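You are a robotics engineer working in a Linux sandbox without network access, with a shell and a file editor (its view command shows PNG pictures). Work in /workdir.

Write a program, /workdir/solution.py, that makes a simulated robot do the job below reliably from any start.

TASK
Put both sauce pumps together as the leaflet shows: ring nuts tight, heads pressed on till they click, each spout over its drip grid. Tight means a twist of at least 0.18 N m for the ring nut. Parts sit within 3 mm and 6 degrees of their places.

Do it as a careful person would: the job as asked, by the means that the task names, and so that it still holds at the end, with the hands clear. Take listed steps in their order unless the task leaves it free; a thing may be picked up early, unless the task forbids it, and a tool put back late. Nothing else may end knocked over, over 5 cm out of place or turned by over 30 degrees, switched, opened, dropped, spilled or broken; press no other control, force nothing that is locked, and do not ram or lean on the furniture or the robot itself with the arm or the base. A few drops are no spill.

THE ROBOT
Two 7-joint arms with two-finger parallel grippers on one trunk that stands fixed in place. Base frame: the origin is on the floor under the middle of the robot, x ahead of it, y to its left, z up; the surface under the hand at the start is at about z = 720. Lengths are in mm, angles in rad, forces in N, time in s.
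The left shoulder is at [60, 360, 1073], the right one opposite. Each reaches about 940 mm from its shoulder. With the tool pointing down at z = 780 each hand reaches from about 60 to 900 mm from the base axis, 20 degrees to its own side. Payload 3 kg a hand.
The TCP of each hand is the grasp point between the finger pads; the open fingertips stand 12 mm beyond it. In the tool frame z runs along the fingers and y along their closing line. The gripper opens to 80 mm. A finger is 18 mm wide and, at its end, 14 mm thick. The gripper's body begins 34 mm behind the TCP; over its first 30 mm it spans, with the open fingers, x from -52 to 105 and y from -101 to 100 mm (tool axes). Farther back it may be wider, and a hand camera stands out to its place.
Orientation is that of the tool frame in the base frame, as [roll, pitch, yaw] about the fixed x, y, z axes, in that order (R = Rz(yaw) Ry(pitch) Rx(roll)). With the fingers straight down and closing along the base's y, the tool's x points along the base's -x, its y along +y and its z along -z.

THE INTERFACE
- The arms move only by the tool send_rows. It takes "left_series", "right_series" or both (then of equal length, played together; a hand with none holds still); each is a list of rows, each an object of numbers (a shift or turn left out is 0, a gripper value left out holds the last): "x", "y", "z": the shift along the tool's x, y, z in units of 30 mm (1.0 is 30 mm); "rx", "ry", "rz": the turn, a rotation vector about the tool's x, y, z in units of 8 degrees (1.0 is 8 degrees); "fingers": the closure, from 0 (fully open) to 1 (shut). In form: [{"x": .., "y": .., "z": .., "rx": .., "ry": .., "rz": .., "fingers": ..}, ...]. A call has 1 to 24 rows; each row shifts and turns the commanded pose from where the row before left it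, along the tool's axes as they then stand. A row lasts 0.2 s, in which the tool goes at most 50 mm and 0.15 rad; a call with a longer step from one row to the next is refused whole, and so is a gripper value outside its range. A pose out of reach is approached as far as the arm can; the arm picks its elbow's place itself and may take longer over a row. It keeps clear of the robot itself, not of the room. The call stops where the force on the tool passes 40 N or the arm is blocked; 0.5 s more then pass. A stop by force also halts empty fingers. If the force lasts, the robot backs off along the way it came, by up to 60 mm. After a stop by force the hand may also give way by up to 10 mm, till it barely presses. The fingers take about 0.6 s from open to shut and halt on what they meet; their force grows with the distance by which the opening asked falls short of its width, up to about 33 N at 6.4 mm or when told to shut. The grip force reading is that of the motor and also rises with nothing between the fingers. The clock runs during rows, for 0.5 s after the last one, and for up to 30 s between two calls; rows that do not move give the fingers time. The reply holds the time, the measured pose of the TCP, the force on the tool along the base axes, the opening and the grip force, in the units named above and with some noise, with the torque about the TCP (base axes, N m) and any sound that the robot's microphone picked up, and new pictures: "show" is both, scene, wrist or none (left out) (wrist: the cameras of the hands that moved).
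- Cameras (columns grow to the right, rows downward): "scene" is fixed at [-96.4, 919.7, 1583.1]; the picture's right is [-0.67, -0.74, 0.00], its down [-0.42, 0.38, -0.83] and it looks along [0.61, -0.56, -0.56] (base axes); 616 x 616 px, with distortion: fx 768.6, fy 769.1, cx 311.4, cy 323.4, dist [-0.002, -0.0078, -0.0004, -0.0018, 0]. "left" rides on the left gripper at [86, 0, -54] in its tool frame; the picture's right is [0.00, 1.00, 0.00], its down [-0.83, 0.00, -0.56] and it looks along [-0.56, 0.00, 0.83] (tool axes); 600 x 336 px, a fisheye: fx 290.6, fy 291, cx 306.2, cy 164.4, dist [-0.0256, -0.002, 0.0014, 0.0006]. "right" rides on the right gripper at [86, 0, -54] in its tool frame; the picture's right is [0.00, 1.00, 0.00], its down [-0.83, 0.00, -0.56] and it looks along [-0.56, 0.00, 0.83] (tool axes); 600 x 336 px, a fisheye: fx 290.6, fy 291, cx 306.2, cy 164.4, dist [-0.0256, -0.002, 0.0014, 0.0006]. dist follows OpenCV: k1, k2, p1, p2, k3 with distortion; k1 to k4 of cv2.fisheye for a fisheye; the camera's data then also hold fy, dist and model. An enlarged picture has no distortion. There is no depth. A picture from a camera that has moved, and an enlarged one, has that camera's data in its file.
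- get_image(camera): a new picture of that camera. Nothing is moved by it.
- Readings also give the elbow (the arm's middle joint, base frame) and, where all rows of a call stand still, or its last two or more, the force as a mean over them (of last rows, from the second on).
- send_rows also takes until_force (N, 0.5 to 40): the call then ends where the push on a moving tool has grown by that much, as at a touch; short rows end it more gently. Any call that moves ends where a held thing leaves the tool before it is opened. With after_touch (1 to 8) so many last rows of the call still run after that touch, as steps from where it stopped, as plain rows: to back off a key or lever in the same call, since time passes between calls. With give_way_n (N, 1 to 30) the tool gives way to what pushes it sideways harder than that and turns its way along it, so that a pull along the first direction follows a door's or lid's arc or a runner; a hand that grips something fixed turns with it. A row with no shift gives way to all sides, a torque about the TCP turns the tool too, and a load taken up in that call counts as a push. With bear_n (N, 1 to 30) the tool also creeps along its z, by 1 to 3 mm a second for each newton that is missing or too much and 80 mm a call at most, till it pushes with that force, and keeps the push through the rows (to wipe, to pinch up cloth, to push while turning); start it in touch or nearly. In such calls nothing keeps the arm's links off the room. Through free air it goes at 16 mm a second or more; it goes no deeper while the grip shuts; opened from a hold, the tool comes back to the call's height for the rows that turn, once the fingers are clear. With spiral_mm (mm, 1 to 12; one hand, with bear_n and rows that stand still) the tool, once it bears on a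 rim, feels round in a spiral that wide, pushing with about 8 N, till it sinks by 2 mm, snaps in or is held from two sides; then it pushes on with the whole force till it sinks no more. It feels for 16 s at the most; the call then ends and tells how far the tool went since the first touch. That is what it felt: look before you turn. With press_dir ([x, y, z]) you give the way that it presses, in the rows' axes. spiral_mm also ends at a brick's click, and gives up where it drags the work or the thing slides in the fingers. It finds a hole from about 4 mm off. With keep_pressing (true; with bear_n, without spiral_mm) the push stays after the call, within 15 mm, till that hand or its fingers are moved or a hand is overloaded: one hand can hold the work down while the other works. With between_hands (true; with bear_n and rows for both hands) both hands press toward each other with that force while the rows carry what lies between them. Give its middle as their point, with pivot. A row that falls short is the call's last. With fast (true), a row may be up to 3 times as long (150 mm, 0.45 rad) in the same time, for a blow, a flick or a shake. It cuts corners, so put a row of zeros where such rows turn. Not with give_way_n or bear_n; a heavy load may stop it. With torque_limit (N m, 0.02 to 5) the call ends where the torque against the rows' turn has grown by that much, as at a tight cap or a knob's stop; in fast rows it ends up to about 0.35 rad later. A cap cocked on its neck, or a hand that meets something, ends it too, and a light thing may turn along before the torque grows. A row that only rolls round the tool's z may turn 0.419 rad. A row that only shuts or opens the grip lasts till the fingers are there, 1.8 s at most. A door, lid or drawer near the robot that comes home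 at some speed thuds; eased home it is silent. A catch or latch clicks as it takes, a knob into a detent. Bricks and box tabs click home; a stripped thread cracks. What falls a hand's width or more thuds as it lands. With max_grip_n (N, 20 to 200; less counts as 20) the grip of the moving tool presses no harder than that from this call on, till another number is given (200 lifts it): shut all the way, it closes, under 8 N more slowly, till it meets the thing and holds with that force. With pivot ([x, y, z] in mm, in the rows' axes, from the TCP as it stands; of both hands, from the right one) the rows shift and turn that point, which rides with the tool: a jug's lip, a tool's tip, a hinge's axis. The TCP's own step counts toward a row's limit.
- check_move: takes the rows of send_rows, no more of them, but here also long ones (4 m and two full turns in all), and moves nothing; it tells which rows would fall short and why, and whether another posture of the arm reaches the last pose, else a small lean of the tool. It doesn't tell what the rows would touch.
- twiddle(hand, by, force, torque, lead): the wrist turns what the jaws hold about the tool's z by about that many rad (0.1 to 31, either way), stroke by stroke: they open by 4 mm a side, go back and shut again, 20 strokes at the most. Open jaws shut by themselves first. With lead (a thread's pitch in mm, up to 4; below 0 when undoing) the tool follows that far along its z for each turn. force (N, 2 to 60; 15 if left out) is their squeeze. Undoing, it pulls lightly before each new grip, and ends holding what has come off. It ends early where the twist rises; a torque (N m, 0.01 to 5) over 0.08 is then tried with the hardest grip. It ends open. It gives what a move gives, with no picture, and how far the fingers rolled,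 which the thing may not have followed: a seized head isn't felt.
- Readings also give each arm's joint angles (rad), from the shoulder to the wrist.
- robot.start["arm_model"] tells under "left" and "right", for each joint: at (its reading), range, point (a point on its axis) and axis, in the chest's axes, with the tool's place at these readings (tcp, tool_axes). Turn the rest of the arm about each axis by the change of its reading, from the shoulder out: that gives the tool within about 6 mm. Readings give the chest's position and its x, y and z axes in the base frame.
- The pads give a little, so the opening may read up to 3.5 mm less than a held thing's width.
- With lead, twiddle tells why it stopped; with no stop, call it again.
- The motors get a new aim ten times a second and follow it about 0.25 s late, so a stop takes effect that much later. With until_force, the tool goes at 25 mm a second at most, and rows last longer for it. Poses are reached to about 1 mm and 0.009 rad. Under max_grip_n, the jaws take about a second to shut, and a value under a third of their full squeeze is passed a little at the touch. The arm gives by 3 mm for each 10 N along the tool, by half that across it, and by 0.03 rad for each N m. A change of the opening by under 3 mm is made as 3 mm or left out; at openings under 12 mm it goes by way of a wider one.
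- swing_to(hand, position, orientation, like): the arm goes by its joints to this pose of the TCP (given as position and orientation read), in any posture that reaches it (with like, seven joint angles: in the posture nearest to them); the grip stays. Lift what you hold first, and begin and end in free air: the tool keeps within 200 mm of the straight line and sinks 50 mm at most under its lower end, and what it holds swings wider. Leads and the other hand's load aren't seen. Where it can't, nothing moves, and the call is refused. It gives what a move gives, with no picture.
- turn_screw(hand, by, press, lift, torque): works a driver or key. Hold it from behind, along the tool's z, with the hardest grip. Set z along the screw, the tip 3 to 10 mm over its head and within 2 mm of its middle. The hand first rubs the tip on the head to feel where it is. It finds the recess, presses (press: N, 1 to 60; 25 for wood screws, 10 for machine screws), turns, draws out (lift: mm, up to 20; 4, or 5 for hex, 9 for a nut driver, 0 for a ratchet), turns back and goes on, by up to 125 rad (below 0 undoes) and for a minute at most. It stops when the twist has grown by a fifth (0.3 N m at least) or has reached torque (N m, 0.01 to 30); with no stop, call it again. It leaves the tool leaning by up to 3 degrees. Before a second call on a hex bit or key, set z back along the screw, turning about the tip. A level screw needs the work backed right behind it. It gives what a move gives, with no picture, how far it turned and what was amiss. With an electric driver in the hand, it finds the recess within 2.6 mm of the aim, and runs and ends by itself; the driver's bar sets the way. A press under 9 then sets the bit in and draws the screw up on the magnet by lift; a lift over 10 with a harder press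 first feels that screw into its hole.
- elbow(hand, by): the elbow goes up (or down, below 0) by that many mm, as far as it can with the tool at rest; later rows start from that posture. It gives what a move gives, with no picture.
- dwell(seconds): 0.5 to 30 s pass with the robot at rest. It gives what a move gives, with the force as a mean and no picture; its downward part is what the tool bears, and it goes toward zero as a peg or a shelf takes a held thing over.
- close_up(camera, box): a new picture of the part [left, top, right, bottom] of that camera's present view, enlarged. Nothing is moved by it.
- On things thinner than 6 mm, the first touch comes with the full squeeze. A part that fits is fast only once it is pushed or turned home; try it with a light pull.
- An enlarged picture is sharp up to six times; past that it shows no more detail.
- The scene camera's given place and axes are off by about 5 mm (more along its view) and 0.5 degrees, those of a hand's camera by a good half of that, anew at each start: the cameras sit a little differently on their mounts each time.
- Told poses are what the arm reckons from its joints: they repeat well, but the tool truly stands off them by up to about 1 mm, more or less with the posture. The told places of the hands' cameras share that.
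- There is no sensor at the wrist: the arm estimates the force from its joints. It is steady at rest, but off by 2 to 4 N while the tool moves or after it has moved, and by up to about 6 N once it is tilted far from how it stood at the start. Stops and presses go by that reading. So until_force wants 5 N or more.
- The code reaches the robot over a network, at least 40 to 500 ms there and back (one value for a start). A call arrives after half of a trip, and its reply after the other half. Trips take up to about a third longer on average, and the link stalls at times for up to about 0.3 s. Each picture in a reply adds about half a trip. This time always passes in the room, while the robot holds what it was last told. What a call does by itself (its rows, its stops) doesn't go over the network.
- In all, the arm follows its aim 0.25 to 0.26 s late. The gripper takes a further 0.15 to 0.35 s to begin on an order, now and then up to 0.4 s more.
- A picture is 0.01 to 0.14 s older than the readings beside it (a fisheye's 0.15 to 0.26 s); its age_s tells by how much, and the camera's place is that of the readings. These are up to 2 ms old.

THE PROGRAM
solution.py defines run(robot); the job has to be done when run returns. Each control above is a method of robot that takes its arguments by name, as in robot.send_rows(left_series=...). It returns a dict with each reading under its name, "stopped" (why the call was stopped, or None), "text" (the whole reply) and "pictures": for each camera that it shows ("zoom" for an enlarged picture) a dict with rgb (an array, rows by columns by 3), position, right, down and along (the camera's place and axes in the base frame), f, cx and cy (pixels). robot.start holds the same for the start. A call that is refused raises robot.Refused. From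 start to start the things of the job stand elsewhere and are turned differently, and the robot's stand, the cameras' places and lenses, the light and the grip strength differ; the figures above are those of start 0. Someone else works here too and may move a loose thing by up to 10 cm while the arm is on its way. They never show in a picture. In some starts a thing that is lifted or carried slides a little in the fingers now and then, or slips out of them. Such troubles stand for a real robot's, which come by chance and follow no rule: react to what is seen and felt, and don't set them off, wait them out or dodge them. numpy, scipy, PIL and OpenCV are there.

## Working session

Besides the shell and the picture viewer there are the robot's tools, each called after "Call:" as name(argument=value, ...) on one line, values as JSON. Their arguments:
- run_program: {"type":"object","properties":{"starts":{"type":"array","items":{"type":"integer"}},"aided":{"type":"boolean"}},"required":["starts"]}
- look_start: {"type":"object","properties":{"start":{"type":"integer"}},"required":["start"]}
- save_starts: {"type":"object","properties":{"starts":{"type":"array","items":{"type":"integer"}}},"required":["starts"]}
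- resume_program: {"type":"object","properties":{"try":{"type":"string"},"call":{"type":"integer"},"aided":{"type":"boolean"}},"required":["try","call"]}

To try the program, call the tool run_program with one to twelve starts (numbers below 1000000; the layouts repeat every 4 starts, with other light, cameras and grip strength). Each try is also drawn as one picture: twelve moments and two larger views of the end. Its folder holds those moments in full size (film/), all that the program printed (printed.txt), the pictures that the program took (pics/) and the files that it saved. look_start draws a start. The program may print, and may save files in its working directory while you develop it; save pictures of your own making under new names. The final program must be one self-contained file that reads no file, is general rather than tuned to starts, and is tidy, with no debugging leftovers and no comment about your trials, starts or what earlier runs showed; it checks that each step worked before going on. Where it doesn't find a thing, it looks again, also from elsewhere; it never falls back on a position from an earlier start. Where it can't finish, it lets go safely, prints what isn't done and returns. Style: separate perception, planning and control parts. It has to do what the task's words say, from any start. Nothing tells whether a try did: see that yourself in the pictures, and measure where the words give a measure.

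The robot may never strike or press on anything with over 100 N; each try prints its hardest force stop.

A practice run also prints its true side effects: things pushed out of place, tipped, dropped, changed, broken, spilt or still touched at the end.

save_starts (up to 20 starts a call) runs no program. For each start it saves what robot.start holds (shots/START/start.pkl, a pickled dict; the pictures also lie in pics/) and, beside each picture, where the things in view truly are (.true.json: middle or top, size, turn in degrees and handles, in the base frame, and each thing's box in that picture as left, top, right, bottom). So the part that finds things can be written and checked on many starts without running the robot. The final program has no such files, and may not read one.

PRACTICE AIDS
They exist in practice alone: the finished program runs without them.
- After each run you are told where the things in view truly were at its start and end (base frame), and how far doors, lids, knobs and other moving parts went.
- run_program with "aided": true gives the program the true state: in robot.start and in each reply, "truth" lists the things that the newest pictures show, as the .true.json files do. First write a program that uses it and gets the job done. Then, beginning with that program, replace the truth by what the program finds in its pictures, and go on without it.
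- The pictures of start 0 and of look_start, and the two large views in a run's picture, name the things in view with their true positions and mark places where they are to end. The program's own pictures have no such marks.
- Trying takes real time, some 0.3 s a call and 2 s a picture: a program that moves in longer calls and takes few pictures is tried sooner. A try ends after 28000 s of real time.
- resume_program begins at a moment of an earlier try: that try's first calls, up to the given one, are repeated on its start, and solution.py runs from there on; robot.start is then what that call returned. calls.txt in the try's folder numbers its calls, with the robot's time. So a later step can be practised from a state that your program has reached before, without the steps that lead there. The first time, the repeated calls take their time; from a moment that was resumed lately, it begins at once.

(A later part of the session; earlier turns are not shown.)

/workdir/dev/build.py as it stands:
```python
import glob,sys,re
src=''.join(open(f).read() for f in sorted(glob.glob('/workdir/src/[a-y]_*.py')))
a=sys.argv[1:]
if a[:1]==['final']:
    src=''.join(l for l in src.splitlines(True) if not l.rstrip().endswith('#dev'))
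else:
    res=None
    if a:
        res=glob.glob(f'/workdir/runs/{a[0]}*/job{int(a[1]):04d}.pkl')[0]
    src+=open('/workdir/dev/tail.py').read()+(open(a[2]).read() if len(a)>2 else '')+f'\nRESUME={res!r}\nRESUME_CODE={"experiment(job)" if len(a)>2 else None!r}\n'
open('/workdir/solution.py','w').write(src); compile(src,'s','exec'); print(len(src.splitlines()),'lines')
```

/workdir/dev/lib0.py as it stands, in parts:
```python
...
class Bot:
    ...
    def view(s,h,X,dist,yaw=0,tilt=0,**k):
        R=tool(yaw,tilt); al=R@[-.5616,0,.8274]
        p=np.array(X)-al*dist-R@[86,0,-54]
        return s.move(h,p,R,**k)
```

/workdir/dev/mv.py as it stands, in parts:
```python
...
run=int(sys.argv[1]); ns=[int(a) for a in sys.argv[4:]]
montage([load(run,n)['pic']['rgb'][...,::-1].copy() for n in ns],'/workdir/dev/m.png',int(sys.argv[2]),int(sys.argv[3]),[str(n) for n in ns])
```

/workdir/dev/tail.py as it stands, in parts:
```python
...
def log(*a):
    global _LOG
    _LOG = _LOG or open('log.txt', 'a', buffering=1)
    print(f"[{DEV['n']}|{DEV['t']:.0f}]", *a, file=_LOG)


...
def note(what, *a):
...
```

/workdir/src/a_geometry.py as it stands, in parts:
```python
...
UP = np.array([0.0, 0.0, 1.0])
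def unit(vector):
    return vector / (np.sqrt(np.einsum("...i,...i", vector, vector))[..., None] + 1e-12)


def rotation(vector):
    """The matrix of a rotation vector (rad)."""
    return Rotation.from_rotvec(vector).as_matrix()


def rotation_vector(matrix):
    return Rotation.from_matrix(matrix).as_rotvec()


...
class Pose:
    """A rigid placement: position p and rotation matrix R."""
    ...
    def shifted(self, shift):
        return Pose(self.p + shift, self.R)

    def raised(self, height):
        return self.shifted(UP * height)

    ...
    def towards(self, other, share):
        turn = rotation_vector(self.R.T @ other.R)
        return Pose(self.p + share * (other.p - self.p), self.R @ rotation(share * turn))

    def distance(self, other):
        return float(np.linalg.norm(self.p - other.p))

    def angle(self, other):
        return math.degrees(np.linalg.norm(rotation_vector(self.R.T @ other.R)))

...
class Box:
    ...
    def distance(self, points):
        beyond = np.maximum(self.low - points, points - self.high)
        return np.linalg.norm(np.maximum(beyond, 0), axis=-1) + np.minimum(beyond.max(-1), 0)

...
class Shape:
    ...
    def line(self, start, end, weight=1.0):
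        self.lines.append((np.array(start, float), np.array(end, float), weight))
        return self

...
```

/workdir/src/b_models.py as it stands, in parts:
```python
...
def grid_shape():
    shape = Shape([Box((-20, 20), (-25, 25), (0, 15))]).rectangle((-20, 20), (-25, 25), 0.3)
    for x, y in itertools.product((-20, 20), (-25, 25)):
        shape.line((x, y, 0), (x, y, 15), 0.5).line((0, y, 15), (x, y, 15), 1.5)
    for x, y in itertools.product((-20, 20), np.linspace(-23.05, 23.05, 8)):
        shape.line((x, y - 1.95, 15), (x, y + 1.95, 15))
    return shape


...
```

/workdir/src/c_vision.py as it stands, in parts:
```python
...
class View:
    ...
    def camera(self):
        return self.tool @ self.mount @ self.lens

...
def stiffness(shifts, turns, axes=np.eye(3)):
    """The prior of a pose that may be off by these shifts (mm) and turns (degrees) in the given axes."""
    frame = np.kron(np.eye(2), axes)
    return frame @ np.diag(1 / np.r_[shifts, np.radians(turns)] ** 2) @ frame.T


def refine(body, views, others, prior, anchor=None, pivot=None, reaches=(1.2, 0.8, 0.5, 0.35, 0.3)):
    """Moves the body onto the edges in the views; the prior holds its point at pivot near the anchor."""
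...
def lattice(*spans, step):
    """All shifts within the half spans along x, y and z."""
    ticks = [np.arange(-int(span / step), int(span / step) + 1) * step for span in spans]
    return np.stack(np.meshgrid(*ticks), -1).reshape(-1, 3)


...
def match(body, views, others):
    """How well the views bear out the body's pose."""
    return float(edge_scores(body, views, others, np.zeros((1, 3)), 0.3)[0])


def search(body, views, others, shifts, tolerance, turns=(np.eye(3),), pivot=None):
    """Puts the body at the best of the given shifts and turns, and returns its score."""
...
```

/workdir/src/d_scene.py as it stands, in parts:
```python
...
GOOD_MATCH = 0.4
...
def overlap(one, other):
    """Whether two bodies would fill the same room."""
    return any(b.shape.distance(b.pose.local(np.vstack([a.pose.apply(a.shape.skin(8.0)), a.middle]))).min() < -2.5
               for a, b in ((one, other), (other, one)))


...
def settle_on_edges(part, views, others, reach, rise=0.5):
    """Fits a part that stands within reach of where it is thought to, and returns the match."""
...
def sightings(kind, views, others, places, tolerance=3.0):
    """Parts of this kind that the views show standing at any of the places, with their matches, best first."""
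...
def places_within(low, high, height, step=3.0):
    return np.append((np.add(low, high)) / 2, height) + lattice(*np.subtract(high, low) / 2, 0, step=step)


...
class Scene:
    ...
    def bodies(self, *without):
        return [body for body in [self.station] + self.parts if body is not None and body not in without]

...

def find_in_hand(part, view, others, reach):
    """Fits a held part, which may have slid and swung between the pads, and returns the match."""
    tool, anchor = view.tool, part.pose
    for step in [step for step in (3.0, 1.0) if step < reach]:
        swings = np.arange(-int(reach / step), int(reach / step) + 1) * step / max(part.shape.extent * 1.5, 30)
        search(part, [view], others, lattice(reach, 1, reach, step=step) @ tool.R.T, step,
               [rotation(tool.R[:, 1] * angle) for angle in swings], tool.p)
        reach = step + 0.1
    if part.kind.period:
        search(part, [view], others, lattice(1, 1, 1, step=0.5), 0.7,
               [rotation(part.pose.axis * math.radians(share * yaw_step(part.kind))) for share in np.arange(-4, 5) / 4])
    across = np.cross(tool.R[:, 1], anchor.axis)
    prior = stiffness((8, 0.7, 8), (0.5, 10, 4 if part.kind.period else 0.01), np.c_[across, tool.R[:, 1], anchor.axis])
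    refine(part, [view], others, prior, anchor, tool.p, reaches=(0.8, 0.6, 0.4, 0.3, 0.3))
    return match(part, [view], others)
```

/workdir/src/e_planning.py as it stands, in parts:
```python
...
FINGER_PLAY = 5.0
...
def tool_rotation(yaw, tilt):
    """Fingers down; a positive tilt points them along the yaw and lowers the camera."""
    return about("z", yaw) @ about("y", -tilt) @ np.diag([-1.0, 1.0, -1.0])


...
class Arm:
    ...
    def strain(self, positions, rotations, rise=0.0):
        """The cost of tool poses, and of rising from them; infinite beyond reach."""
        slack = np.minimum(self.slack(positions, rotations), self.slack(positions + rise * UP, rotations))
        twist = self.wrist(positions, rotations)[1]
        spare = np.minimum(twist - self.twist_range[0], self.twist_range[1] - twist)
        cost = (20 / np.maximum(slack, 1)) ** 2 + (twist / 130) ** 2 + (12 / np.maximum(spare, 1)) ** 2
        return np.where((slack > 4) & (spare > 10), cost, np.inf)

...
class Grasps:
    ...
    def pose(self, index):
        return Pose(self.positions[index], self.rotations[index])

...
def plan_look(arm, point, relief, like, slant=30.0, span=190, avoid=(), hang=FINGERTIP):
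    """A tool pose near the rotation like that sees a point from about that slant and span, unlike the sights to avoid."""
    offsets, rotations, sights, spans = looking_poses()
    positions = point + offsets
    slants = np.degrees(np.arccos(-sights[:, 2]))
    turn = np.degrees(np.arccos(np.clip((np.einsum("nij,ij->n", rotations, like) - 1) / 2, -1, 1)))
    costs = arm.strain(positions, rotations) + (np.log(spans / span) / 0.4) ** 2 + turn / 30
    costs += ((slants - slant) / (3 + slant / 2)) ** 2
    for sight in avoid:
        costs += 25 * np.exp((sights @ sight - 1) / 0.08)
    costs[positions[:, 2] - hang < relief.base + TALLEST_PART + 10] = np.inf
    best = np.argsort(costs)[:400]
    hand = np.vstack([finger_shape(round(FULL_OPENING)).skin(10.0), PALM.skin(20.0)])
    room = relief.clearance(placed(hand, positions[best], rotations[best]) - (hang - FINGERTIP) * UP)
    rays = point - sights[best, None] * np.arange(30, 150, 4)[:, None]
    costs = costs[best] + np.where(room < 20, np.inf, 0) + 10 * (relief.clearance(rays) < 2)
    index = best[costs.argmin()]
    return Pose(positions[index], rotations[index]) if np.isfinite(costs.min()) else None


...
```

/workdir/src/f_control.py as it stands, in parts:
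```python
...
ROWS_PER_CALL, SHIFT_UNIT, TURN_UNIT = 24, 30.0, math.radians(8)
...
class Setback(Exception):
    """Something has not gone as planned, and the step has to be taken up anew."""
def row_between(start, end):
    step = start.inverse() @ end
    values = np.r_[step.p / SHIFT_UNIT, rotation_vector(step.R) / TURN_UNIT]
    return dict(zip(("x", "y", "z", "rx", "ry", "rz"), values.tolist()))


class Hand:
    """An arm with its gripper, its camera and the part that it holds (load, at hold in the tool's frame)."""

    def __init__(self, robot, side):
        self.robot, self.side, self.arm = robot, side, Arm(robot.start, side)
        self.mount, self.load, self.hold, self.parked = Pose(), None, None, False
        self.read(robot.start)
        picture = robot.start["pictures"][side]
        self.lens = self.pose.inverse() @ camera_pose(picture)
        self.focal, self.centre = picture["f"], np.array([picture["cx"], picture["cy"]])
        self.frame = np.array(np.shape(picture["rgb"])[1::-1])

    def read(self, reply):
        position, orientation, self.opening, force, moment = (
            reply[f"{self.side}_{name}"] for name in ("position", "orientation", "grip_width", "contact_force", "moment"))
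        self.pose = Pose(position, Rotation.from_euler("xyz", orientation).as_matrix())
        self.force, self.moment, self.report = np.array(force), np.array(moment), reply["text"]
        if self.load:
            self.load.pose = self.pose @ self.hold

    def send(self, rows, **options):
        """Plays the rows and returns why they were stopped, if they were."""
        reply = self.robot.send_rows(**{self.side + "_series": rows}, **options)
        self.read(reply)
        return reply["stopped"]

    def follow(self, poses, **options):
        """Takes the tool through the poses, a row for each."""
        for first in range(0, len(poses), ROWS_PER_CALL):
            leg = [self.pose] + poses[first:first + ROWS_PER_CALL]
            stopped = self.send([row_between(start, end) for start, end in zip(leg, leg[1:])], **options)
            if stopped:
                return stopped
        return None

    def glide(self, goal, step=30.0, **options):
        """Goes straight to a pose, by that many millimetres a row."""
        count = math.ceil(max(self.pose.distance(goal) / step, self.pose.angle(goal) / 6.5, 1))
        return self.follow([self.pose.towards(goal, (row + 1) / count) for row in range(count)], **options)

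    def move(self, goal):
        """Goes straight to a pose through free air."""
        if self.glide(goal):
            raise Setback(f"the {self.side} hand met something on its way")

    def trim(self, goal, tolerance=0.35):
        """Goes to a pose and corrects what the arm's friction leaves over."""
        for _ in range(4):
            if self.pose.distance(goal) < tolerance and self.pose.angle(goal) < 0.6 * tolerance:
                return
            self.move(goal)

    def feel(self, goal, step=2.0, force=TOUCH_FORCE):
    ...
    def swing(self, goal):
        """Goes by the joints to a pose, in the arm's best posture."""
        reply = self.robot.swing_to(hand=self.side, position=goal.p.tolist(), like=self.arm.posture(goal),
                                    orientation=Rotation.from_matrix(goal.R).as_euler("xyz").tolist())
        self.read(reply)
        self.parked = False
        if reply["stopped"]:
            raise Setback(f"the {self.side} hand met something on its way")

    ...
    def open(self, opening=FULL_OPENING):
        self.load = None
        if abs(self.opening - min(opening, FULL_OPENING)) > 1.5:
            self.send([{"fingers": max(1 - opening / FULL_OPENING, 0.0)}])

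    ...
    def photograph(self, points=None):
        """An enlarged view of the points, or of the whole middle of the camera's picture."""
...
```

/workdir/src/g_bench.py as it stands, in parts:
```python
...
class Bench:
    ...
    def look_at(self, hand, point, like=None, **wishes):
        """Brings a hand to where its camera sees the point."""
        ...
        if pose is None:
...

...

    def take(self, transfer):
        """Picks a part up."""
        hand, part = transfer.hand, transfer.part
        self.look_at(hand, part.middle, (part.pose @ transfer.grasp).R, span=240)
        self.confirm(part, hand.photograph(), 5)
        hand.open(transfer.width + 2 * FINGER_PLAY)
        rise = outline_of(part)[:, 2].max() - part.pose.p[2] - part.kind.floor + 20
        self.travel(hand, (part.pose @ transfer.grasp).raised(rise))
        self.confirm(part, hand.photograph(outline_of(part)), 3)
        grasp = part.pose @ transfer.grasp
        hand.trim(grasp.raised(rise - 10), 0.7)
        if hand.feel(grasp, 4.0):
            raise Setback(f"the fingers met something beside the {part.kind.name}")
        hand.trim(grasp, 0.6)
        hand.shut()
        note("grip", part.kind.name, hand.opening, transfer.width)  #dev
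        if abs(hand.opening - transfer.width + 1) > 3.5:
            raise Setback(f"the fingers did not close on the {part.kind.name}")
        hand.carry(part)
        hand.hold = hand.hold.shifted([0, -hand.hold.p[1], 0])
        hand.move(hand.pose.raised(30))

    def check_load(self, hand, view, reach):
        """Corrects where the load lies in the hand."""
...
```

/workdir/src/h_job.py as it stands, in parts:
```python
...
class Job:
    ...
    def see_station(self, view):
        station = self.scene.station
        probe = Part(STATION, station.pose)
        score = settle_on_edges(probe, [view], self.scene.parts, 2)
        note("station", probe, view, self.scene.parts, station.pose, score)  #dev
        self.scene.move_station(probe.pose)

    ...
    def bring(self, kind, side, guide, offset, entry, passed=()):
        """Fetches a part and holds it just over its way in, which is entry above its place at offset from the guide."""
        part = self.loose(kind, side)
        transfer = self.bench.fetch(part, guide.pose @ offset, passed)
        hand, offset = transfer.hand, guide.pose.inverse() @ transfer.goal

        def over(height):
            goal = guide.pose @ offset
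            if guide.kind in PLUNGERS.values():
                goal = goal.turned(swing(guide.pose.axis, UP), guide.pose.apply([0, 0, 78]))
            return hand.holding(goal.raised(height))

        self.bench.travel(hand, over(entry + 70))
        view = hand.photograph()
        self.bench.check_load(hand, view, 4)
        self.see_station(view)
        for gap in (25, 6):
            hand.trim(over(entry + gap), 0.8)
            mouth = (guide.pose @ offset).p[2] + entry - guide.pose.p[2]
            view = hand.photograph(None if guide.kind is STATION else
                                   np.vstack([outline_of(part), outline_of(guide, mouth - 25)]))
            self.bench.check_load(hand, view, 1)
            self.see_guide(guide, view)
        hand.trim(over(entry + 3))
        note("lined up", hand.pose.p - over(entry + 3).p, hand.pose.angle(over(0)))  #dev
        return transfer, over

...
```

```bash
cd /workdir && grep -v "^ *File\|^    " runs/011_start0/log.txt | sed -n 11,200p | cut -c1-200; echo; grep "\*\|route" runs/011_start1/log.txt | cut -c1-200
```

```text
[30|31] swing l 0  [594.8 387.4 985. ] F [ 0.1  1.4 -0.3] M [-0.04  0.08  0.04] w 79.9   [ 0.1  0.  -0.1  2.3 -0.1  0.7  0.5]
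[32|32] * survey [] 722.4887311123582 {1: 'red', -1: 'yellow'}
[32|32] ==== checkpoint 0  call 32 real 38 cpu 17
[32|32]   route drip grid left cost 3.8 tilt -15 yaw 1->-177 to [706. 239. 734.]
[33|51] send_ l 6  [573.7 370.6 870.3] F [-2.1  1.6  1.1] M [-0.12 -0.22  0.06] w 79.9   
[36|52] * confirm drip grid 0.83 at [619.  369.6 722.6] moved [ 0.8 -0.4 -0.5] turned [ 0.  -0.  -0.1] lean 0.0 o0036_1
[37|53] send_ l 1 {'fingers': np.float64(0.25)} [574.1 370.1 870.4] F [-2.1  0.5  0.8] M [-0.03 -0.19  0.05] w 60.0   
[38|55] send_ l 4  [624.  369.8 771. ] F [ 0.6  0.2 -2. ] M [-0.05  0.18  0.2 ] w 60.0   
[41|57] * confirm drip grid 1.01 at [619.5 369.8 722. ] moved [ 0.5  0.2 -0.7] turned [-0.  0.  0.] lean 0.0 o0041_2
[42|58] send_ l 1  [624.9 370.6 761.5] F [-1.1  0.6  1.4] M [-0.14 -0.01  0.22] w 60.0   
[43|58] send_ l 1  [623.9 369.7 760. ] F [-1.3  1.3  1. ] M [-0.21 -0.01  0.18] w 60.0   
[44|59] send_ l 1  [624.4 369.9 761.8] F [-0.8  1.7  1.5] M [-0.21  0.06  0.17] w 60.0   
[45|60] send_ l 1  [624.7 369.9 760.7] F [-0.9  0.4  3.5] M [-0.1   0.01  0.15] w 60.0   
[46|62] send_ l 6 {'until_force': 7.0} [624.5 369.5 740. ] F [-1.6 -1.8  2.2] M [ 0.19 -0.13  0.13] w 60.0   
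[47|63] send_ l 1 {'fingers': 1.0} [624.6 369.4 740. ] F [-1.7 -1.7  2.3] M [ 0.18 -0.14  0.13] w 49.2   
[47|63] * grip drip grid 49.2 50
[48|64] send_ l 1  [623.8 369.8 769.3] F [-1.2  0.3 -2.1] M [-0.05  0.    0.16] w 49.2   
[49|66] send_ l 5  [623.4 369.6 916.2] F [-0.4 -0.3 -0.3] M [-0.02 -0.02  0.17] w 49.2   
[50|70] swing l 0  [701. 239. 916.] F [-1.2  4.6 -0.9] M [-0.39 -0.08 -0.08] w 49.2   [-0.2  0.4  0.4  2.  -0.5  0.5 -2.6]
[51|71] send_ l 4  [700.5 239.  825.8] F [-1.6  0.8  0.1] M [ 0.   -0.17  0.06] w 49.2   
[54|73] * in hand drip grid 0.79 at [705.4 240.6 807.7] moved [-0.2  1.3  0.1] turned [0.  0.  0.1] lean 0.2 o0054_3
[54|73] * station station 0.94 at [766.4 185.1 723.2] moved [-0.5  0.7  0.7] turned [-0.  -0.   0.1] lean 0.0 o0054_4
[55|74] send_ l 2  [700.7 238.6 780.5] F [ 0.  -0.3 -1.1] M [ 0.13 -0.01  0.03] w 49.2   
[57|75] * in hand drip grid 0.64 at [707.4 240.3 765.5] moved [1.9 0.  2.8] turned [ 0.4 -5.7 -0.5] lean 5.6 o0057_5
[57|75] * station station 0.91 at [766.1 186.1 722.8] moved [-0.4  1.  -0.3] turned [-0.  -0.  -0.2] lean 0.0 o0057_6
[58|76] send_ l 1  [700.3 239.4 759.9] F [-1.7  0.4  2.3] M [ 0.04 -0.14  0.17] w 49.2   
[61|77] * in hand drip grid 0.00 at [705.4 241.2 744. ] moved [0. 0. 0.] turned [ 0.  0. -0.] lean 0.1 o0061_7
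[61|77] * station station 0.00 at [766.6 186.1 722.8] moved [ 0.5  0.  -0. ] turned [0.  0.  0.1] lean 0.0 o0061_8
[62|78] send_ l 1  [700.2 239.7 756.3] F [-1.1 -0.1  0. ] M [ 0.05 -0.13  0.12] w 49.2   
[63|79] send_ l 1  [700.3 239.8 756.4] F [-1.1 -0.1  0. ] M [ 0.04 -0.13  0.12] w 49.2   
[64|80] send_ l 1  [699.9 238.9 756.4] F [-1.7  0.9  0.2] M [-0.08 -0.18  0.11] w 49.2   
[65|80] send_ l 1  [701.3 239.5 757. ] F [-1.3  1.3 -1.6] M [-0.09 -0.22  0.03] w 49.2   
[65|80] * lined up [0.88 0.01 0.46] 0.5306979503224734
[66|83] send_ l 8 {'until_force': 7.0} [700.5 239.3 750.6] F [-0.1 -0.2  2.5] M [0.15 0.04 0.05] w 49.2   
[66|83] * release at [-57.92  57.78  12.06] [-0.1 -0.2  2.5]
[67|84] send_ l 1 {'fingers': np.float64(0.25)} [700.4 239.  750.3] F [-0.2  0.5  2.2] M [-0.11  0.01 -0.02] w 60.5   
[68|84] send_ l 2  [700.4 239.6 784.3] F [ 0.2 -0.1  1. ] M [ 0.09 -0.04 -0.08] w 60.2   
[69|87] send_ l 5  [699.5 239.3 912. ] F [-0.3  1.3 -0.3] M [-0.08 -0.05  0.01] w 60.2   
[70|88] swing l 0  [696.6 235.6 911.2] F [-0.6  0.9 -0.1] M [ 0.04 -0.14  0.09] w 60.2   [ 0.2  0.4 -0.   1.9 -0.2  0.6 -2.3]
[71|89] send_ l 3  [697.2 235.8 849.4] F [-0.5  1.5  0.8] M [-0.11 -0.14 -0.07] w 60.2   
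[74|91] * review drip grid 0.89 at [705.6 240.  730.5] moved [-0.1 -0.7 -0.3] turned [-0.9 -0.2  0.4] lean 1.0 o0074_9
[74|91] * rests at [-58.08  57.04   7.62]
[74|91] ==== checkpoint 1  call 74 real 80 cpu 19
[74|91]   route drip grid left cost 3.5 tilt -20 yaw -72->-177 to [712. 125. 734.]
[75|93] send_ l 3  [697.3 236.2 910.7] F [-0.9  2.3 -0.5] M [-0.15 -0.2  -0.01] w 60.2   
[76|96] swing l 0  [601.2  93.1 911.5] F [ 0.3  1.2 -0.5] M [-0.14  0.06  0.05] w 60.2   [ 0.7  0.4 -0.2  1.9 -0.1  1.  -0.7]
[77|97] send_ l 2  [601.7  93.7 869.8] F [-1.9  1.9  0. ] M [-0.21 -0.21  0.01] w 60.2   
[80|98] * confirm drip grid 0.57 at [613.9  50.  723. ] moved [-3.  -1.5 -0.1] turned [-0. -0.  1.] lean 0.0 o0080_0
[81|100] send_ l 4  [614.4  49.3 773.4] F [-1.7  0.8 -0.3] M [-0.1  -0.24  0.  ] w 60.2   
[84|101] * confirm drip grid 0.55 at [610.6  47.7 721.1] moved [-3.3 -2.3 -1.9] turned [-0.   0.  -0.9] lean 0.0 o0084_1
[85|102] send_ l 1  [610.6  48.  760.5] F [0.2 0.6 1.3] M [-0.08 -0.15 -0.01] w 60.2   
[86|104] send_ l 6 {'until_force': 7.0} [610.   47.6 739.4] F [-0.7  0.8  0.6] M [-0.1  -0.28  0.01] w 60.2   
[87|105] send_ l 1  [611.1  47.8 741.1] F [-0.4  1.2 -0.3] M [-0.04 -0.21  0.03] w 60.2   
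[88|106] send_ l 1  [610.4  47.9 739.2] F [-1.4  0.8 -2.1] M [ 0.01 -0.28 -0.01] w 60.2   
[89|106] send_ l 1  [610.3  47.6 740.5] F [-1.5  1.2 -1.6] M [-0.03 -0.3   0.  ] w 60.2   
[90|108] send_ l 1 {'fingers': 1.0} [610.8  47.5 740.4] F [-1.   1.   0.5] M [-0.15 -0.25 -0.04] w 39.4   
[90|108] * grip drip grid 39.4 50
[90|108] Traceback (most recent call last):
<run_path>.Setback: the fingers did not close on the drip grid

[90|108] END real 92 cpu 20

[34|46] * survey [] 723.1863464352491 {1: 'red', -1: 'yellow'}
[34|46]   route drip grid left cost 3.2 tilt 30 yaw -11->-4 to [737. 270. 734.]
[38|66] * confirm drip grid 0.84 at [638.7 274.3 722.8] moved [ 0.4  0.1 -0.6] turned [-0. -0. -0.] lean 0.0 o0038_1
[42|71] * confirm drip grid 0.97 at [639.4 274.3 723.3] moved [0.7 0.  0.6] turned [ 0.   0.  -0.1] lean 0.0 o0042_2
[52|84] * grip drip grid 49.1 50
[56|88] * in hand drip grid 0.72 at [737.3 270.8 808.2] moved [ 0.3  0.4 -0.9] turned [ 0.1  2.5 -0.6] lean 2.5 o0056_3
[56|88] * station station 0.89 at [790.4 208.9 723.6] moved [-0.9  0.5  0.4] turned [-0.  -0.  -0.2] lean 0.0 o0056_4
[60|92] * in hand drip grid 0.74 at [735.8 270.5 763.6] moved [-0.7 -0.3  0. ] turned [-0.1  0.1 -0.2] lean 0.2 o0060_5
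[60|92] * station station 0.92 at [790.9 208.5 723.5] moved [ 0.5 -0.4 -0.1] turned [0. 0. 0.] lean 0.0 o0060_6
[66|97] * in hand drip grid 0.70 at [737.3 270.5 744.9] moved [0.7 0.4 0.2] turned [0.2 0.1 1.4] lean 0.4 o0066_7
[66|97] * station station 0.90 at [791.1 208.7 723.6] moved [0.2 0.2 0.1] turned [0.  0.  0.2] lean 0.0 o0066_8
[70|102] * lined up [-0.96 -0.01 -0.13] 0.41731799191099284
[71|104] * release at [-57.2   57.7   10.95] [ 0.9 -2.   0.8]
[77|111] * review drip grid 0.95 at [736.4 270.1 731.5] moved [-1.3  0.1 -0.1] turned [0.2 0.3 0.8] lean 0.4 o0077_9
[77|111] * rests at [-58.49  57.75   7.9 ]
[77|111]   route drip grid left cost 3.7 tilt -15 yaw 3->176 to [730. 155. 735.]
[83|119] * confirm drip grid 0.80 at [610.   66.8 722.9] moved [ 1.7 -0.2 -0.5] turned [ 0.  -0.   0.2] lean 0.0 o0083_0
[87|123] * confirm drip grid 0.03 at [613.1  63.8 722.9] moved [ 3.1 -3.  -0. ] turned [-0.  -0.  -4.1] lean 0.0 o0087_1
    transfer, over = self.bring(GRID, side, self.scene.station, Pose((SEAT_X, side * WELL_Y, 11)), 4)
    self.take(route[0])
```

```bash
cd /workdir && cat > dev/m.py <<'E'
import sys,glob,cv2,numpy as np,os
# usage: m.py run size cols names...
run=glob.glob(f'/workdir/runs/{sys.argv[1]}*')[0]; size,cols=int(sys.argv[2]),int(sys.argv[3]); ims=[]
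for n in sys.argv[4:]:
    if ':' in n: r,n=n.split(':'); run=glob.glob(f'/workdir/runs/{r}*')[0]
    f=sorted(glob.glob(f'{run}/{n}*.jpg')+glob.glob(f'{run}/{n}*.png'))[0]; im=cv2.imread(f); im=cv2.resize(im,(size,size*im.shape[0]//im.shape[1]),interpolation=cv2.INTER_AREA)
    c=np.zeros((size,size,3),np.uint8); c[:im.shape[0]]=im[:size]; cv2.putText(c,os.path.basename(f)[:-4],(4,14),0,.45,(0,255,255),1); ims.append(c)
while len(ims)%cols: ims.append(ims[0]*0)
cv2.imwrite('/workdir/dev/m.png',np.vstack([np.hstack(ims[i:i+cols]) for i in range(0,len(ims),cols)]))
E
python3 dev/m.py 011_start0 400 4 o0041_2 o0054_3 o0057_5 o0061_7 o0080_0 o0084_1 011_start1:o0083_0 o0087_1
```

```text
(no output)
```

View /workdir/dev/m.png

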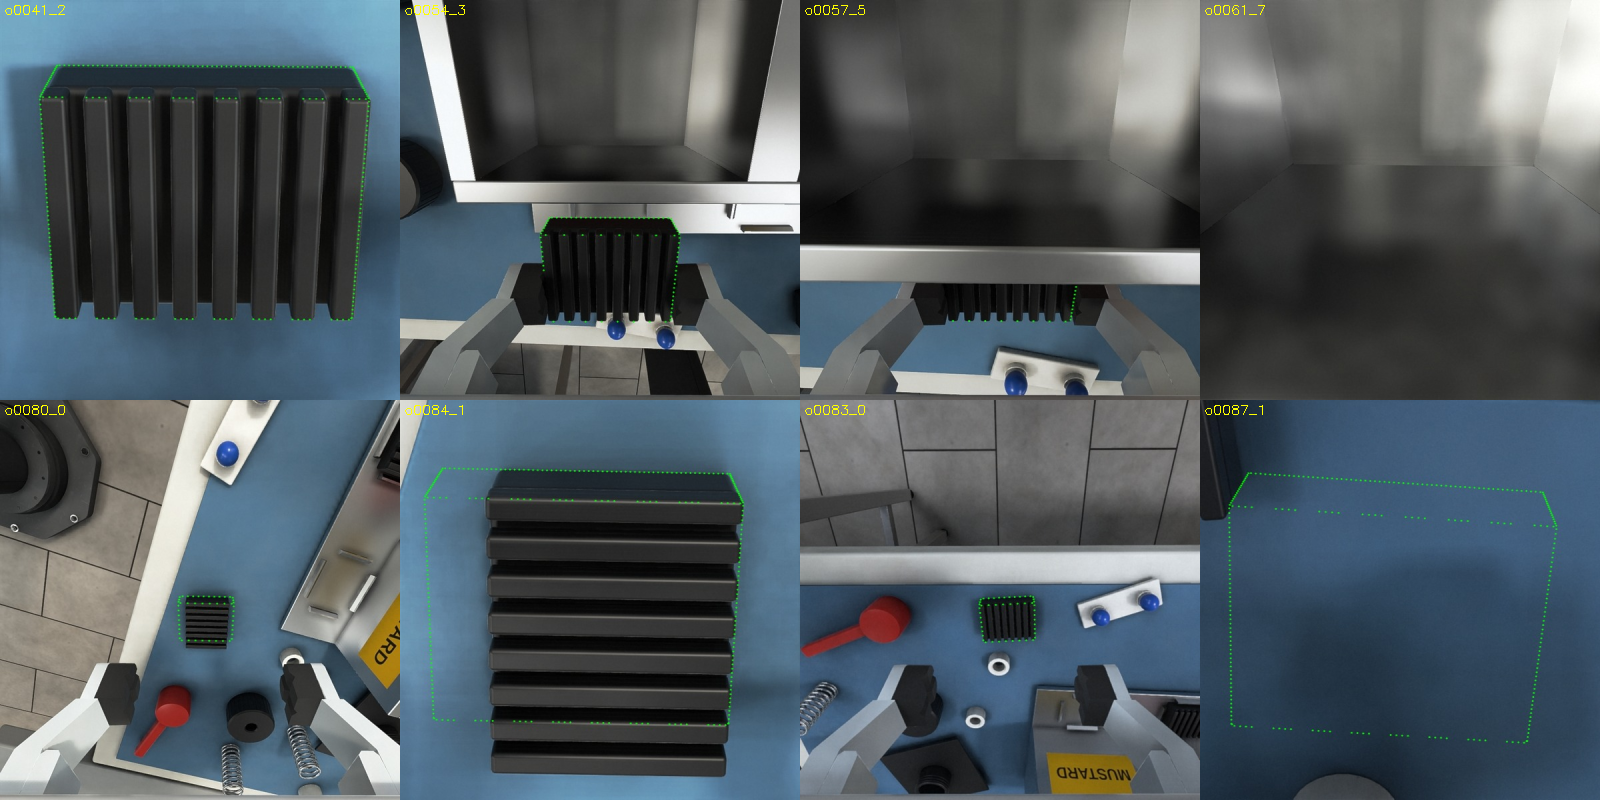

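```bash
cd /workdir && cat > dev/x1.py <<'E'

def experiment(job):
    h=job.bench.hands[1]; rng=np.random.default_rng(0)
    aim=Pose([760,240,940],tool_rotation(-10,15)); h.swing(aim)
    def rep(tag): log('@',tag,(h.pose.p-aim.p).round(2),np.degrees(rotation_vector(h.pose.R@aim.R.T)).round(2))
    rep('swing')
    for i in range(3): h.send([{}]); rep('still')
    def step(d,n=1,**k):
        nonlocal aim
        g=aim.shifted(d); rows=[row_between(aim.towards(g,i/n),aim.towards(g,(i+1)/n)) for i in range(n)]; h.send(rows,**k); aim=g; rep(f'step {np.array(d)} n{n} {k}')
    for i in range(6):
        step(rng.normal(size=3).round(1)*10)
        for j in range(2): h.send([{}]); rep('   still')
    for i in range(6): step([0.3,0,0])
    for i in range(6): step([-0.3,0,0])
    for i in range(4): step([0,0.4,0])
    for i in range(3):
        step([0,0,15]); step([0,0,-15],15,until_force=7)
    for i in range(3):
        step([0,0,15]); step([0,0,-15],8)
    h.send([{}]*15); rep('long still')
E
python3 dev/build.py 011_start0 32 dev/x1.py
```

```text
1705 lines
```

Call:
resume_program(try="011_start0", call=32)

```text
start 0: the program ran to its end; ended at 88 s after 51 calls; force stops 0; side effects: none; picture: runs/012_start0/film.png
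truly, at the start (base frame, mm): sauce station middle [767.0, 184.0, 769.0], turned -87.0 degrees; drip grid middle [618.0, 369.0, 730.0], turned -89.0 degrees; pump lid middle [864.0, 407.0, 738.0], turned -76.0 degrees; pump barrel middle [858.0, 547.0, 769.0], turned -106.0 degrees; valve ball middle [590.0, 227.0, 738.0], turned -100.0 degrees; spring middle [775.0, -67.0, 748.0], turned -104.0 degrees; plunger middle [733.0, 469.0, 762.0], turned -91.0 degrees; portion collar middle [755.0, 16.0, 729.0], turned -83.0 degrees; drip grid middle [617.0, 45.0, 730.0], turned -71.0 degrees; pump lid middle [866.0, -31.0, 738.0], turned -95.0 degrees; pump barrel middle [853.0, -172.0, 769.0], turned -101.0 degrees; valve ball middle [582.0, 184.0, 738.0], turned -100.0 degrees; spring middle [711.0, -128.0, 748.0], turned -108.0 degrees; plunger middle [796.0, 568.0, 762.0], turned -99.0 degrees; portion collar middle [715.0, 33.0, 729.0], turned -85.0 degrees; ring nut middle [714.0, 388.0, 736.0], turned -116.0 degrees
truly, at the end (base frame, mm): sauce station middle [767.0, 184.0, 769.0], turned -87.0 degrees; drip grid middle [618.0, 369.0, 730.0], turned -89.0 degrees; pump lid middle [864.0, 407.0, 738.0], turned -76.0 degrees; pump barrel middle [858.0, 547.0, 769.0], turned -106.0 degrees; valve ball middle [590.0, 227.0, 738.0], turned -100.0 degrees; spring middle [775.0, -67.0, 748.0], turned -104.0 degrees; plunger middle [733.0, 469.0, 762.0], turned -91.0 degrees; portion collar middle [755.0, 16.0, 729.0], turned -83.0 degrees; drip grid middle [617.0, 45.0, 730.0], turned -71.0 degrees; pump lid middle [866.0, -31.0, 738.0], turned -95.0 degrees; pump barrel middle [853.0, -172.0, 769.0], turned -101.0 degrees; valve ball middle [582.0, 184.0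, 738.0], turned -100.0 degrees; spring middle [711.0, -128.0, 748.0], turned -108.0 degrees; plunger middle [796.0, 568.0, 762.0], turned -99.0 degrees; portion collar middle [715.0, 33.0, 729.0], turned -85.0 degrees; ring nut middle [714.0, 388.0, 736.0], turned -116.0 degrees
```

```bash
cd /workdir && ls runs | tail -2; grep "@\|Error" runs/012*/log.txt | cut -c1-150
```

```text
011_start1
012_start0
[33|34] @ swing [ 0.3 -0.5 -0.2] [ 0.23  0.18 -0.18]
[34|35] @ still [ 0.2 -0.4 -0.2] [ 0.23  0.18 -0.07]
[35|36] @ still [ 0.2 -0.4 -0.2] [ 0.23  0.18 -0.07]
[36|36] @ still [ 0.2 -0.4 -0.2] [ 0.23  0.18 -0.07]
[37|37] @ step [ 1. -1.  6.] n1 {} [0.  0.1 0.3] [ 0.21  0.07 -0.06]
[38|38] @    still [-0.1  0.   0.1] [ 0.23  0.18 -0.07]
[39|39] @    still [-0.1  0.   0.1] [ 0.23  0.18 -0.07]
[40|39] @ step [ 1. -5.  4.] n1 {} [-0.1  0.1 -0.1] [0.23 0.18 0.05]
[41|40] @    still [-0.3 -0.5  0.4] [ 0.23  0.18 -0.07]
[42|41] @    still [-0.3 -0.5  0.4] [ 0.23  0.18 -0.07]
[43|42] @ step [13.  9. -7.] n1 {} [-0.2 -0.7  1. ] [ 0.1   0.09 -0.21]
[44|42] @    still [ 0.4  0.  -0.1] [ 0.02 -0.02  0.  ]
[45|43] @    still [ 0.4  0.  -0.1] [ 0.02 -0.02  0.  ]
[46|44] @ step [-13.  -6.   0.] n1 {} [ 0.1 -0.1  0.4] [ 0.02 -0.02  0.  ]
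[47|45] @    still [0.2 0.1 0. ] [ 0.02 -0.02  0.  ]
[48|46] @    still [0.2 0.1 0. ] [ 0.02 -0.02  0.  ]
[49|46] @ step [-23.  -2. -12.] n1 {} [-0.2  0.3 -0.7] [ 0.   -0.13  0.  ]
[50|47] @    still [ 0.   0.2 -0.6] [ 0.02 -0.02  0.  ]
[51|48] @    still [ 0.   0.1 -0.5] [ 0.02 -0.02  0.  ]
[52|49] @ step [-7. -5. -3.] n1 {} [0.  0.3 0.5] [ 0.02 -0.02  0.  ]
[53|50] @    still [0.  0.4 0.3] [ 0.02 -0.02  0.  ]
[54|50] @    still [0.  0.4 0.3] [ 0.02 -0.02  0.  ]
[55|51] @ step [0.3 0.  0. ] n1 {} [-0.3  0.4  0.3] [ 0.02 -0.02  0.  ]
[56|52] @ step [0.3 0.  0. ] n1 {} [ 0.3 -0.4  0.4] [ 0.02 -0.02  0.  ]
[57|52] @ step [0.3 0.  0. ] n1 {} [-0.1 -0.3  0.4] [ 0.02 -0.02  0.  ]
[58|53] @ step [0.3 0.  0. ] n1 {} [-0.4 -0.3  0.4] [ 0.02 -0.02  0.  ]
[59|54] @ step [0.3 0.  0. ] n1 {} [-0.1  0.6  0.1] [ 0.02 -0.02  0.  ]
[60|55] @ step [0.3 0.  0. ] n1 {} [-0.4  0.6  0.1] [ 0.02 -0.02  0.  ]
[61|56] @ step [-0.3  0.   0. ] n1 {} [-0.1  0.6  0.1] [ 0.02 -0.02  0.  ]
[62|56] @ step [-0.3  0.   0. ] n1 {} [0.2 0.6 0.1] [ 0.02 -0.02  0.  ]
[63|57] @ step [-0.3  0.   0. ] n1 {} [-0.3 -0.4  0.3] [ 0.02 -0.02  0.  ]
[64|58] @ step [-0.3  0.   0. ] n1 {} [0.4 0.1 0.1] [ 0.02 -0.02  0.  ]
[65|58] @ step [-0.3  0.   0. ] n1 {} [ 0.  -0.5 -0.2] [ 0.02 -0.02  0.  ]
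[66|59] @ step [-0.3  0.   0. ] n1 {} [ 0.5 -0.2 -0.1] [ 0.02 -0.02  0.  ]
[67|60] @ step [0.  0.4 0. ] n1 {} [-0.2  0.2 -0.2] [ 0.02 -0.02  0.  ]
[68|61] @ step [0.  0.4 0. ] n1 {} [-0.1 -0.3 -0.2] [ 0.02 -0.02  0.  ]
[69|62] @ step [0.  0.4 0. ] n1 {} [-0.1 -0.7 -0.2] [ 0.02 -0.02  0.  ]
[70|62] @ step [0.  0.4 0. ] n1 {} [-0.3  0.2 -0.1] [ 0.02 -0.02  0.  ]
[71|63] @ step [ 0  0 15] n1 {} [-0.5  0.7 -0.2] [ 0.02 -0.02 -0.11]
[72|67] @ step [  0   0 -15] n15 {'until_force': 7} [-0.5 -0.4 -0.6] [ 0.02 -0.02  0.  ]
[73|67] @ step [ 0  0 15] n1 {} [-0.6 -0.2 -0.8] [ 0.02 -0.02 -0.11]
[74|71] @ step [  0   0 -15] n15 {'until_force': 7} [-0.5  0.4 -1.9] [ 0.02 -0.02  0.  ]
[75|72] @ step [ 0  0 15] n1 {} [-1.3 -0.2 -1.4] [ 0.02 -0.02 -0.11]
[76|75] @ step [  0   0 -15] n15 {'until_force': 7} [-1.5  0.1 -2.3] [ 0.02 -0.02 -0.11]
[77|76] @ step [ 0  0 15] n1 {} [-1.2  0.5 -2.6] [ 0.02 -0.02  0.  ]
[78|78] @ step [  0   0 -15] n8 {} [-1.3 -0.  -2.1] [ 0.02 -0.02 -0.11]
[79|79] @ step [ 0  0 15] n1 {} [-1.4  0.5 -2.7] [0.04 0.1  0.  ]
[80|81] @ step [  0   0 -15] n8 {} [-2.2  0.1 -1.6] [ 0.02 -0.02 -0.11]
[81|82] @ step [ 0  0 15] n1 {} [-1.7  0.2 -2. ] [ 0.04  0.1  -0.11]
[82|84] @ step [  0   0 -15] n8 {} [-1.4  0.6 -2.1] [ 0.02 -0.02  0.  ]
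[83|88] @ long still [-1.5  0.4 -2. ] [ 0.02 -0.02  0.  ]
```

```bash
cd /workdir && python3 - <<'E'
p='src/b_models.py'; s=open(p).read()
s=s.replace("""    for x, y in itertools.product((-20, 20), np.linspace(-23.05, 23.05, 8)):
        shape.line((x, y - 1.95, 15), (x, y + 1.95, 15))
    return shape
""","""    for y, side in itertools.product(np.linspace(-23.05, 23.05, 8), (-1, 1)):
        shape.line((20 * side, y - 1.95, 15), (20 * side, y + 1.95, 15))
        shape.line((-20, y + 1.95 * side, 15), (20, y + 1.95 * side, 15), 0.3)
    return shape
""")
open(p,'w').write(s)

p='src/d_scene.py'; s=open(p).read()
a=s.index("def find_in_hand(")
s=s[:a]+'''def find_in_hand(part, view, others, reach):
    """Fits a held part, which may have slid and swung between the pads by up to reach, and returns the match."""
    tool, anchor = view.tool, part.pose
    axes = np.c_[np.cross(tool.R[:, 1], anchor.axis), tool.R[:, 1], anchor.axis]
    spin = 2 if part.kind.period else 0.01
    refine(part, [view], others, stiffness((1.5, 0.7, 1.0), (0.3, 0.7, spin), axes), anchor, tool.p)
    steady, score = part.pose, match(part, [view], others)
    for step in (3.0, 1.0):
        swings = np.arange(-int(reach / step), int(reach / step) + 1) * step / max(part.shape.extent * 1.5, 30)
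        search(part, [view], others, lattice(reach, 1, reach, step=step) @ tool.R.T, step,
               [rotation(tool.R[:, 1] * angle) for angle in swings], tool.p)
        reach = step + 0.1
    refine(part, [view], others, stiffness((8, 0.7, 8), (0.5, 10, 2 * spin), axes), anchor, tool.p, (0.8, 0.6, 0.4, 0.3, 0.3))
    if match(part, [view], others) < max(score + 0.06, GOOD_MATCH):
        part.pose = steady
    return match(part, [view], others)
'''
open(p,'w').write(s)

p='src/e_planning.py'; s=open(p).read()
s=s.replace("np.degrees(np.arccos(-sights[:, 2]))","np.degrees(np.arccos(np.minimum(-sights[:, 2], 1)))")
open(p,'w').write(s)

p='src/f_control.py'; s=open(p).read()
s=s.replace('''        self.read(robot.start)
        picture''','''        self.read(robot.start)
        self.aim = self.pose
        picture''')
s=s.replace('''            leg = [self.pose] + poses[first:first + ROWS_PER_CALL]
            stopped = self.send([row_between(start, end) for start, end in zip(leg, leg[1:])], **options)
            if stopped:
''','''            leg = [self.aim] + poses[first:first + ROWS_PER_CALL]
            stopped = self.send([row_between(start, end) for start, end in zip(leg, leg[1:])], **options)
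            drifted = stopped or options or self.pose.distance(leg[-1]) > 3
            self.aim = self.pose if drifted else leg[-1].towards(self.pose, 0.35)
            if stopped:
''')
s=s.replace('''        count = math.ceil(max(self.pose.distance(goal) / step, self.pose.angle(goal) / 6.5, 1))
        return self.follow([self.pose.towards(goal, (row + 1) / count) for row in range(count)], **options)
''','''        count = math.ceil(max(self.aim.distance(goal) / step, self.aim.angle(goal) / 6.5, 1))
        return self.follow([self.aim.towards(goal, (row + 1) / count) for row in range(count)], **options)
''')
s=s.replace('''    def trim(self, goal, tolerance=0.35):
        """Goes to a pose and corrects what the arm's friction leaves over."""
        for _ in range(4):
            if self.pose.distance(goal) < tolerance and self.pose.angle(goal) < 0.6 * tolerance:
                return
            self.move(goal)
''','''    def trim(self, goal, tolerance=0.6):
        """Goes to a pose and corrects what the arm's friction leaves over."""
        for _ in range(3):
            if self.pose.distance(goal) > tolerance or self.pose.angle(goal) > 0.6 * tolerance:
                self.move(goal)
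''')
s=s.replace('''        self.parked = False
        if reply["stopped"]:
''','''        self.aim, self.parked = self.pose if reply["stopped"] else goal, False
        if reply["stopped"]:
''')
s=s.replace('''    """An arm with its gripper, its camera and the part that it holds (load, at hold in the tool's frame)."""
''','''    """An arm with its gripper, its camera and the part that it holds (load, at hold in the tool's frame).

    pose is where the tool is read to be, aim where it is reckoned to have been sent."""
''')
open(p,'w').write(s)

p='src/g_bench.py'; s=open(p).read()
s=s.replace("hand.trim(grasp.raised(rise - 10), 0.7)","hand.trim(grasp.raised(rise - 10), 1.0)").replace("hand.trim(grasp, 0.6)","hand.trim(grasp, 1.0)")
s=s.replace('''    def take(self, transfer):
''','''    def find_again(self, part):
        """Looks round for a part that has gone from its place."""
        self.scene.parts.remove(part)
        hand = min(self.hands, key=lambda hand: hand.arm.strain(part.pose.p + 200 * UP, tool_rotation(0, 0)) + 9 * hand.parked)
        places = places_within(part.pose.p[:2] - 130, part.pose.p[:2] + 130, self.scene.height + part.kind.stand)
        views = []
        for _ in range(4):
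            self.look_at(hand, part.pose.p, span=340, avoid=[unit(part.pose.p - view.camera.p) for view in views])
            views.append(hand.photograph())
            for score, found in sightings(part.kind, views, self.scene.bodies(), places):
                note("refind", found, views[-1], self.scene.bodies(), part.pose, score)  #dev
                if score > part.kind.sure and not any(overlap(found, other) for other in self.scene.bodies()):
                    part.pose = found.pose
                    self.scene.parts.append(part)
                    return
        raise Setback(f"the {part.kind.name} is nowhere to be seen")

    def take(self, transfer):
''')
s=s.replace('''            self.take(route[0])
''','''            try:
                self.take(route[0])
            except Setback as setback:
                note("setback", setback)  #dev
                route[0].hand.open(route[0].width + 2 * FINGER_PLAY)
                route[0].hand.move(route[0].hand.pose.raised(60))
                self.find_again(route[0].part)
                continue
''')
open(p,'w').write(s)

p='src/h_job.py'; s=open(p).read()
s=s.replace('''        score = settle_on_edges(probe, [view], self.scene.parts, 2)
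''','''        refine(probe, [view], self.scene.parts, stiffness((1.5, 1.5, 0.5), (0.02, 0.02, 0.4)), reaches=(2, 1.2, 0.8, 0.5, 0.35))
        score = match(probe, [view], self.scene.parts)
''')
s=s.replace("self.bench.check_load(hand, view, 1)","self.bench.check_load(hand, view, 6)").replace("self.bench.check_load(hand, view, 4)","self.bench.check_load(hand, view, 9)")
s=s.replace("hand.trim(over(entry + gap), 0.8)","hand.trim(over(entry + gap), 1.2)")
open(p,'w').write(s)
E
python3 dev/build.py
```

```text
1715 lines
```

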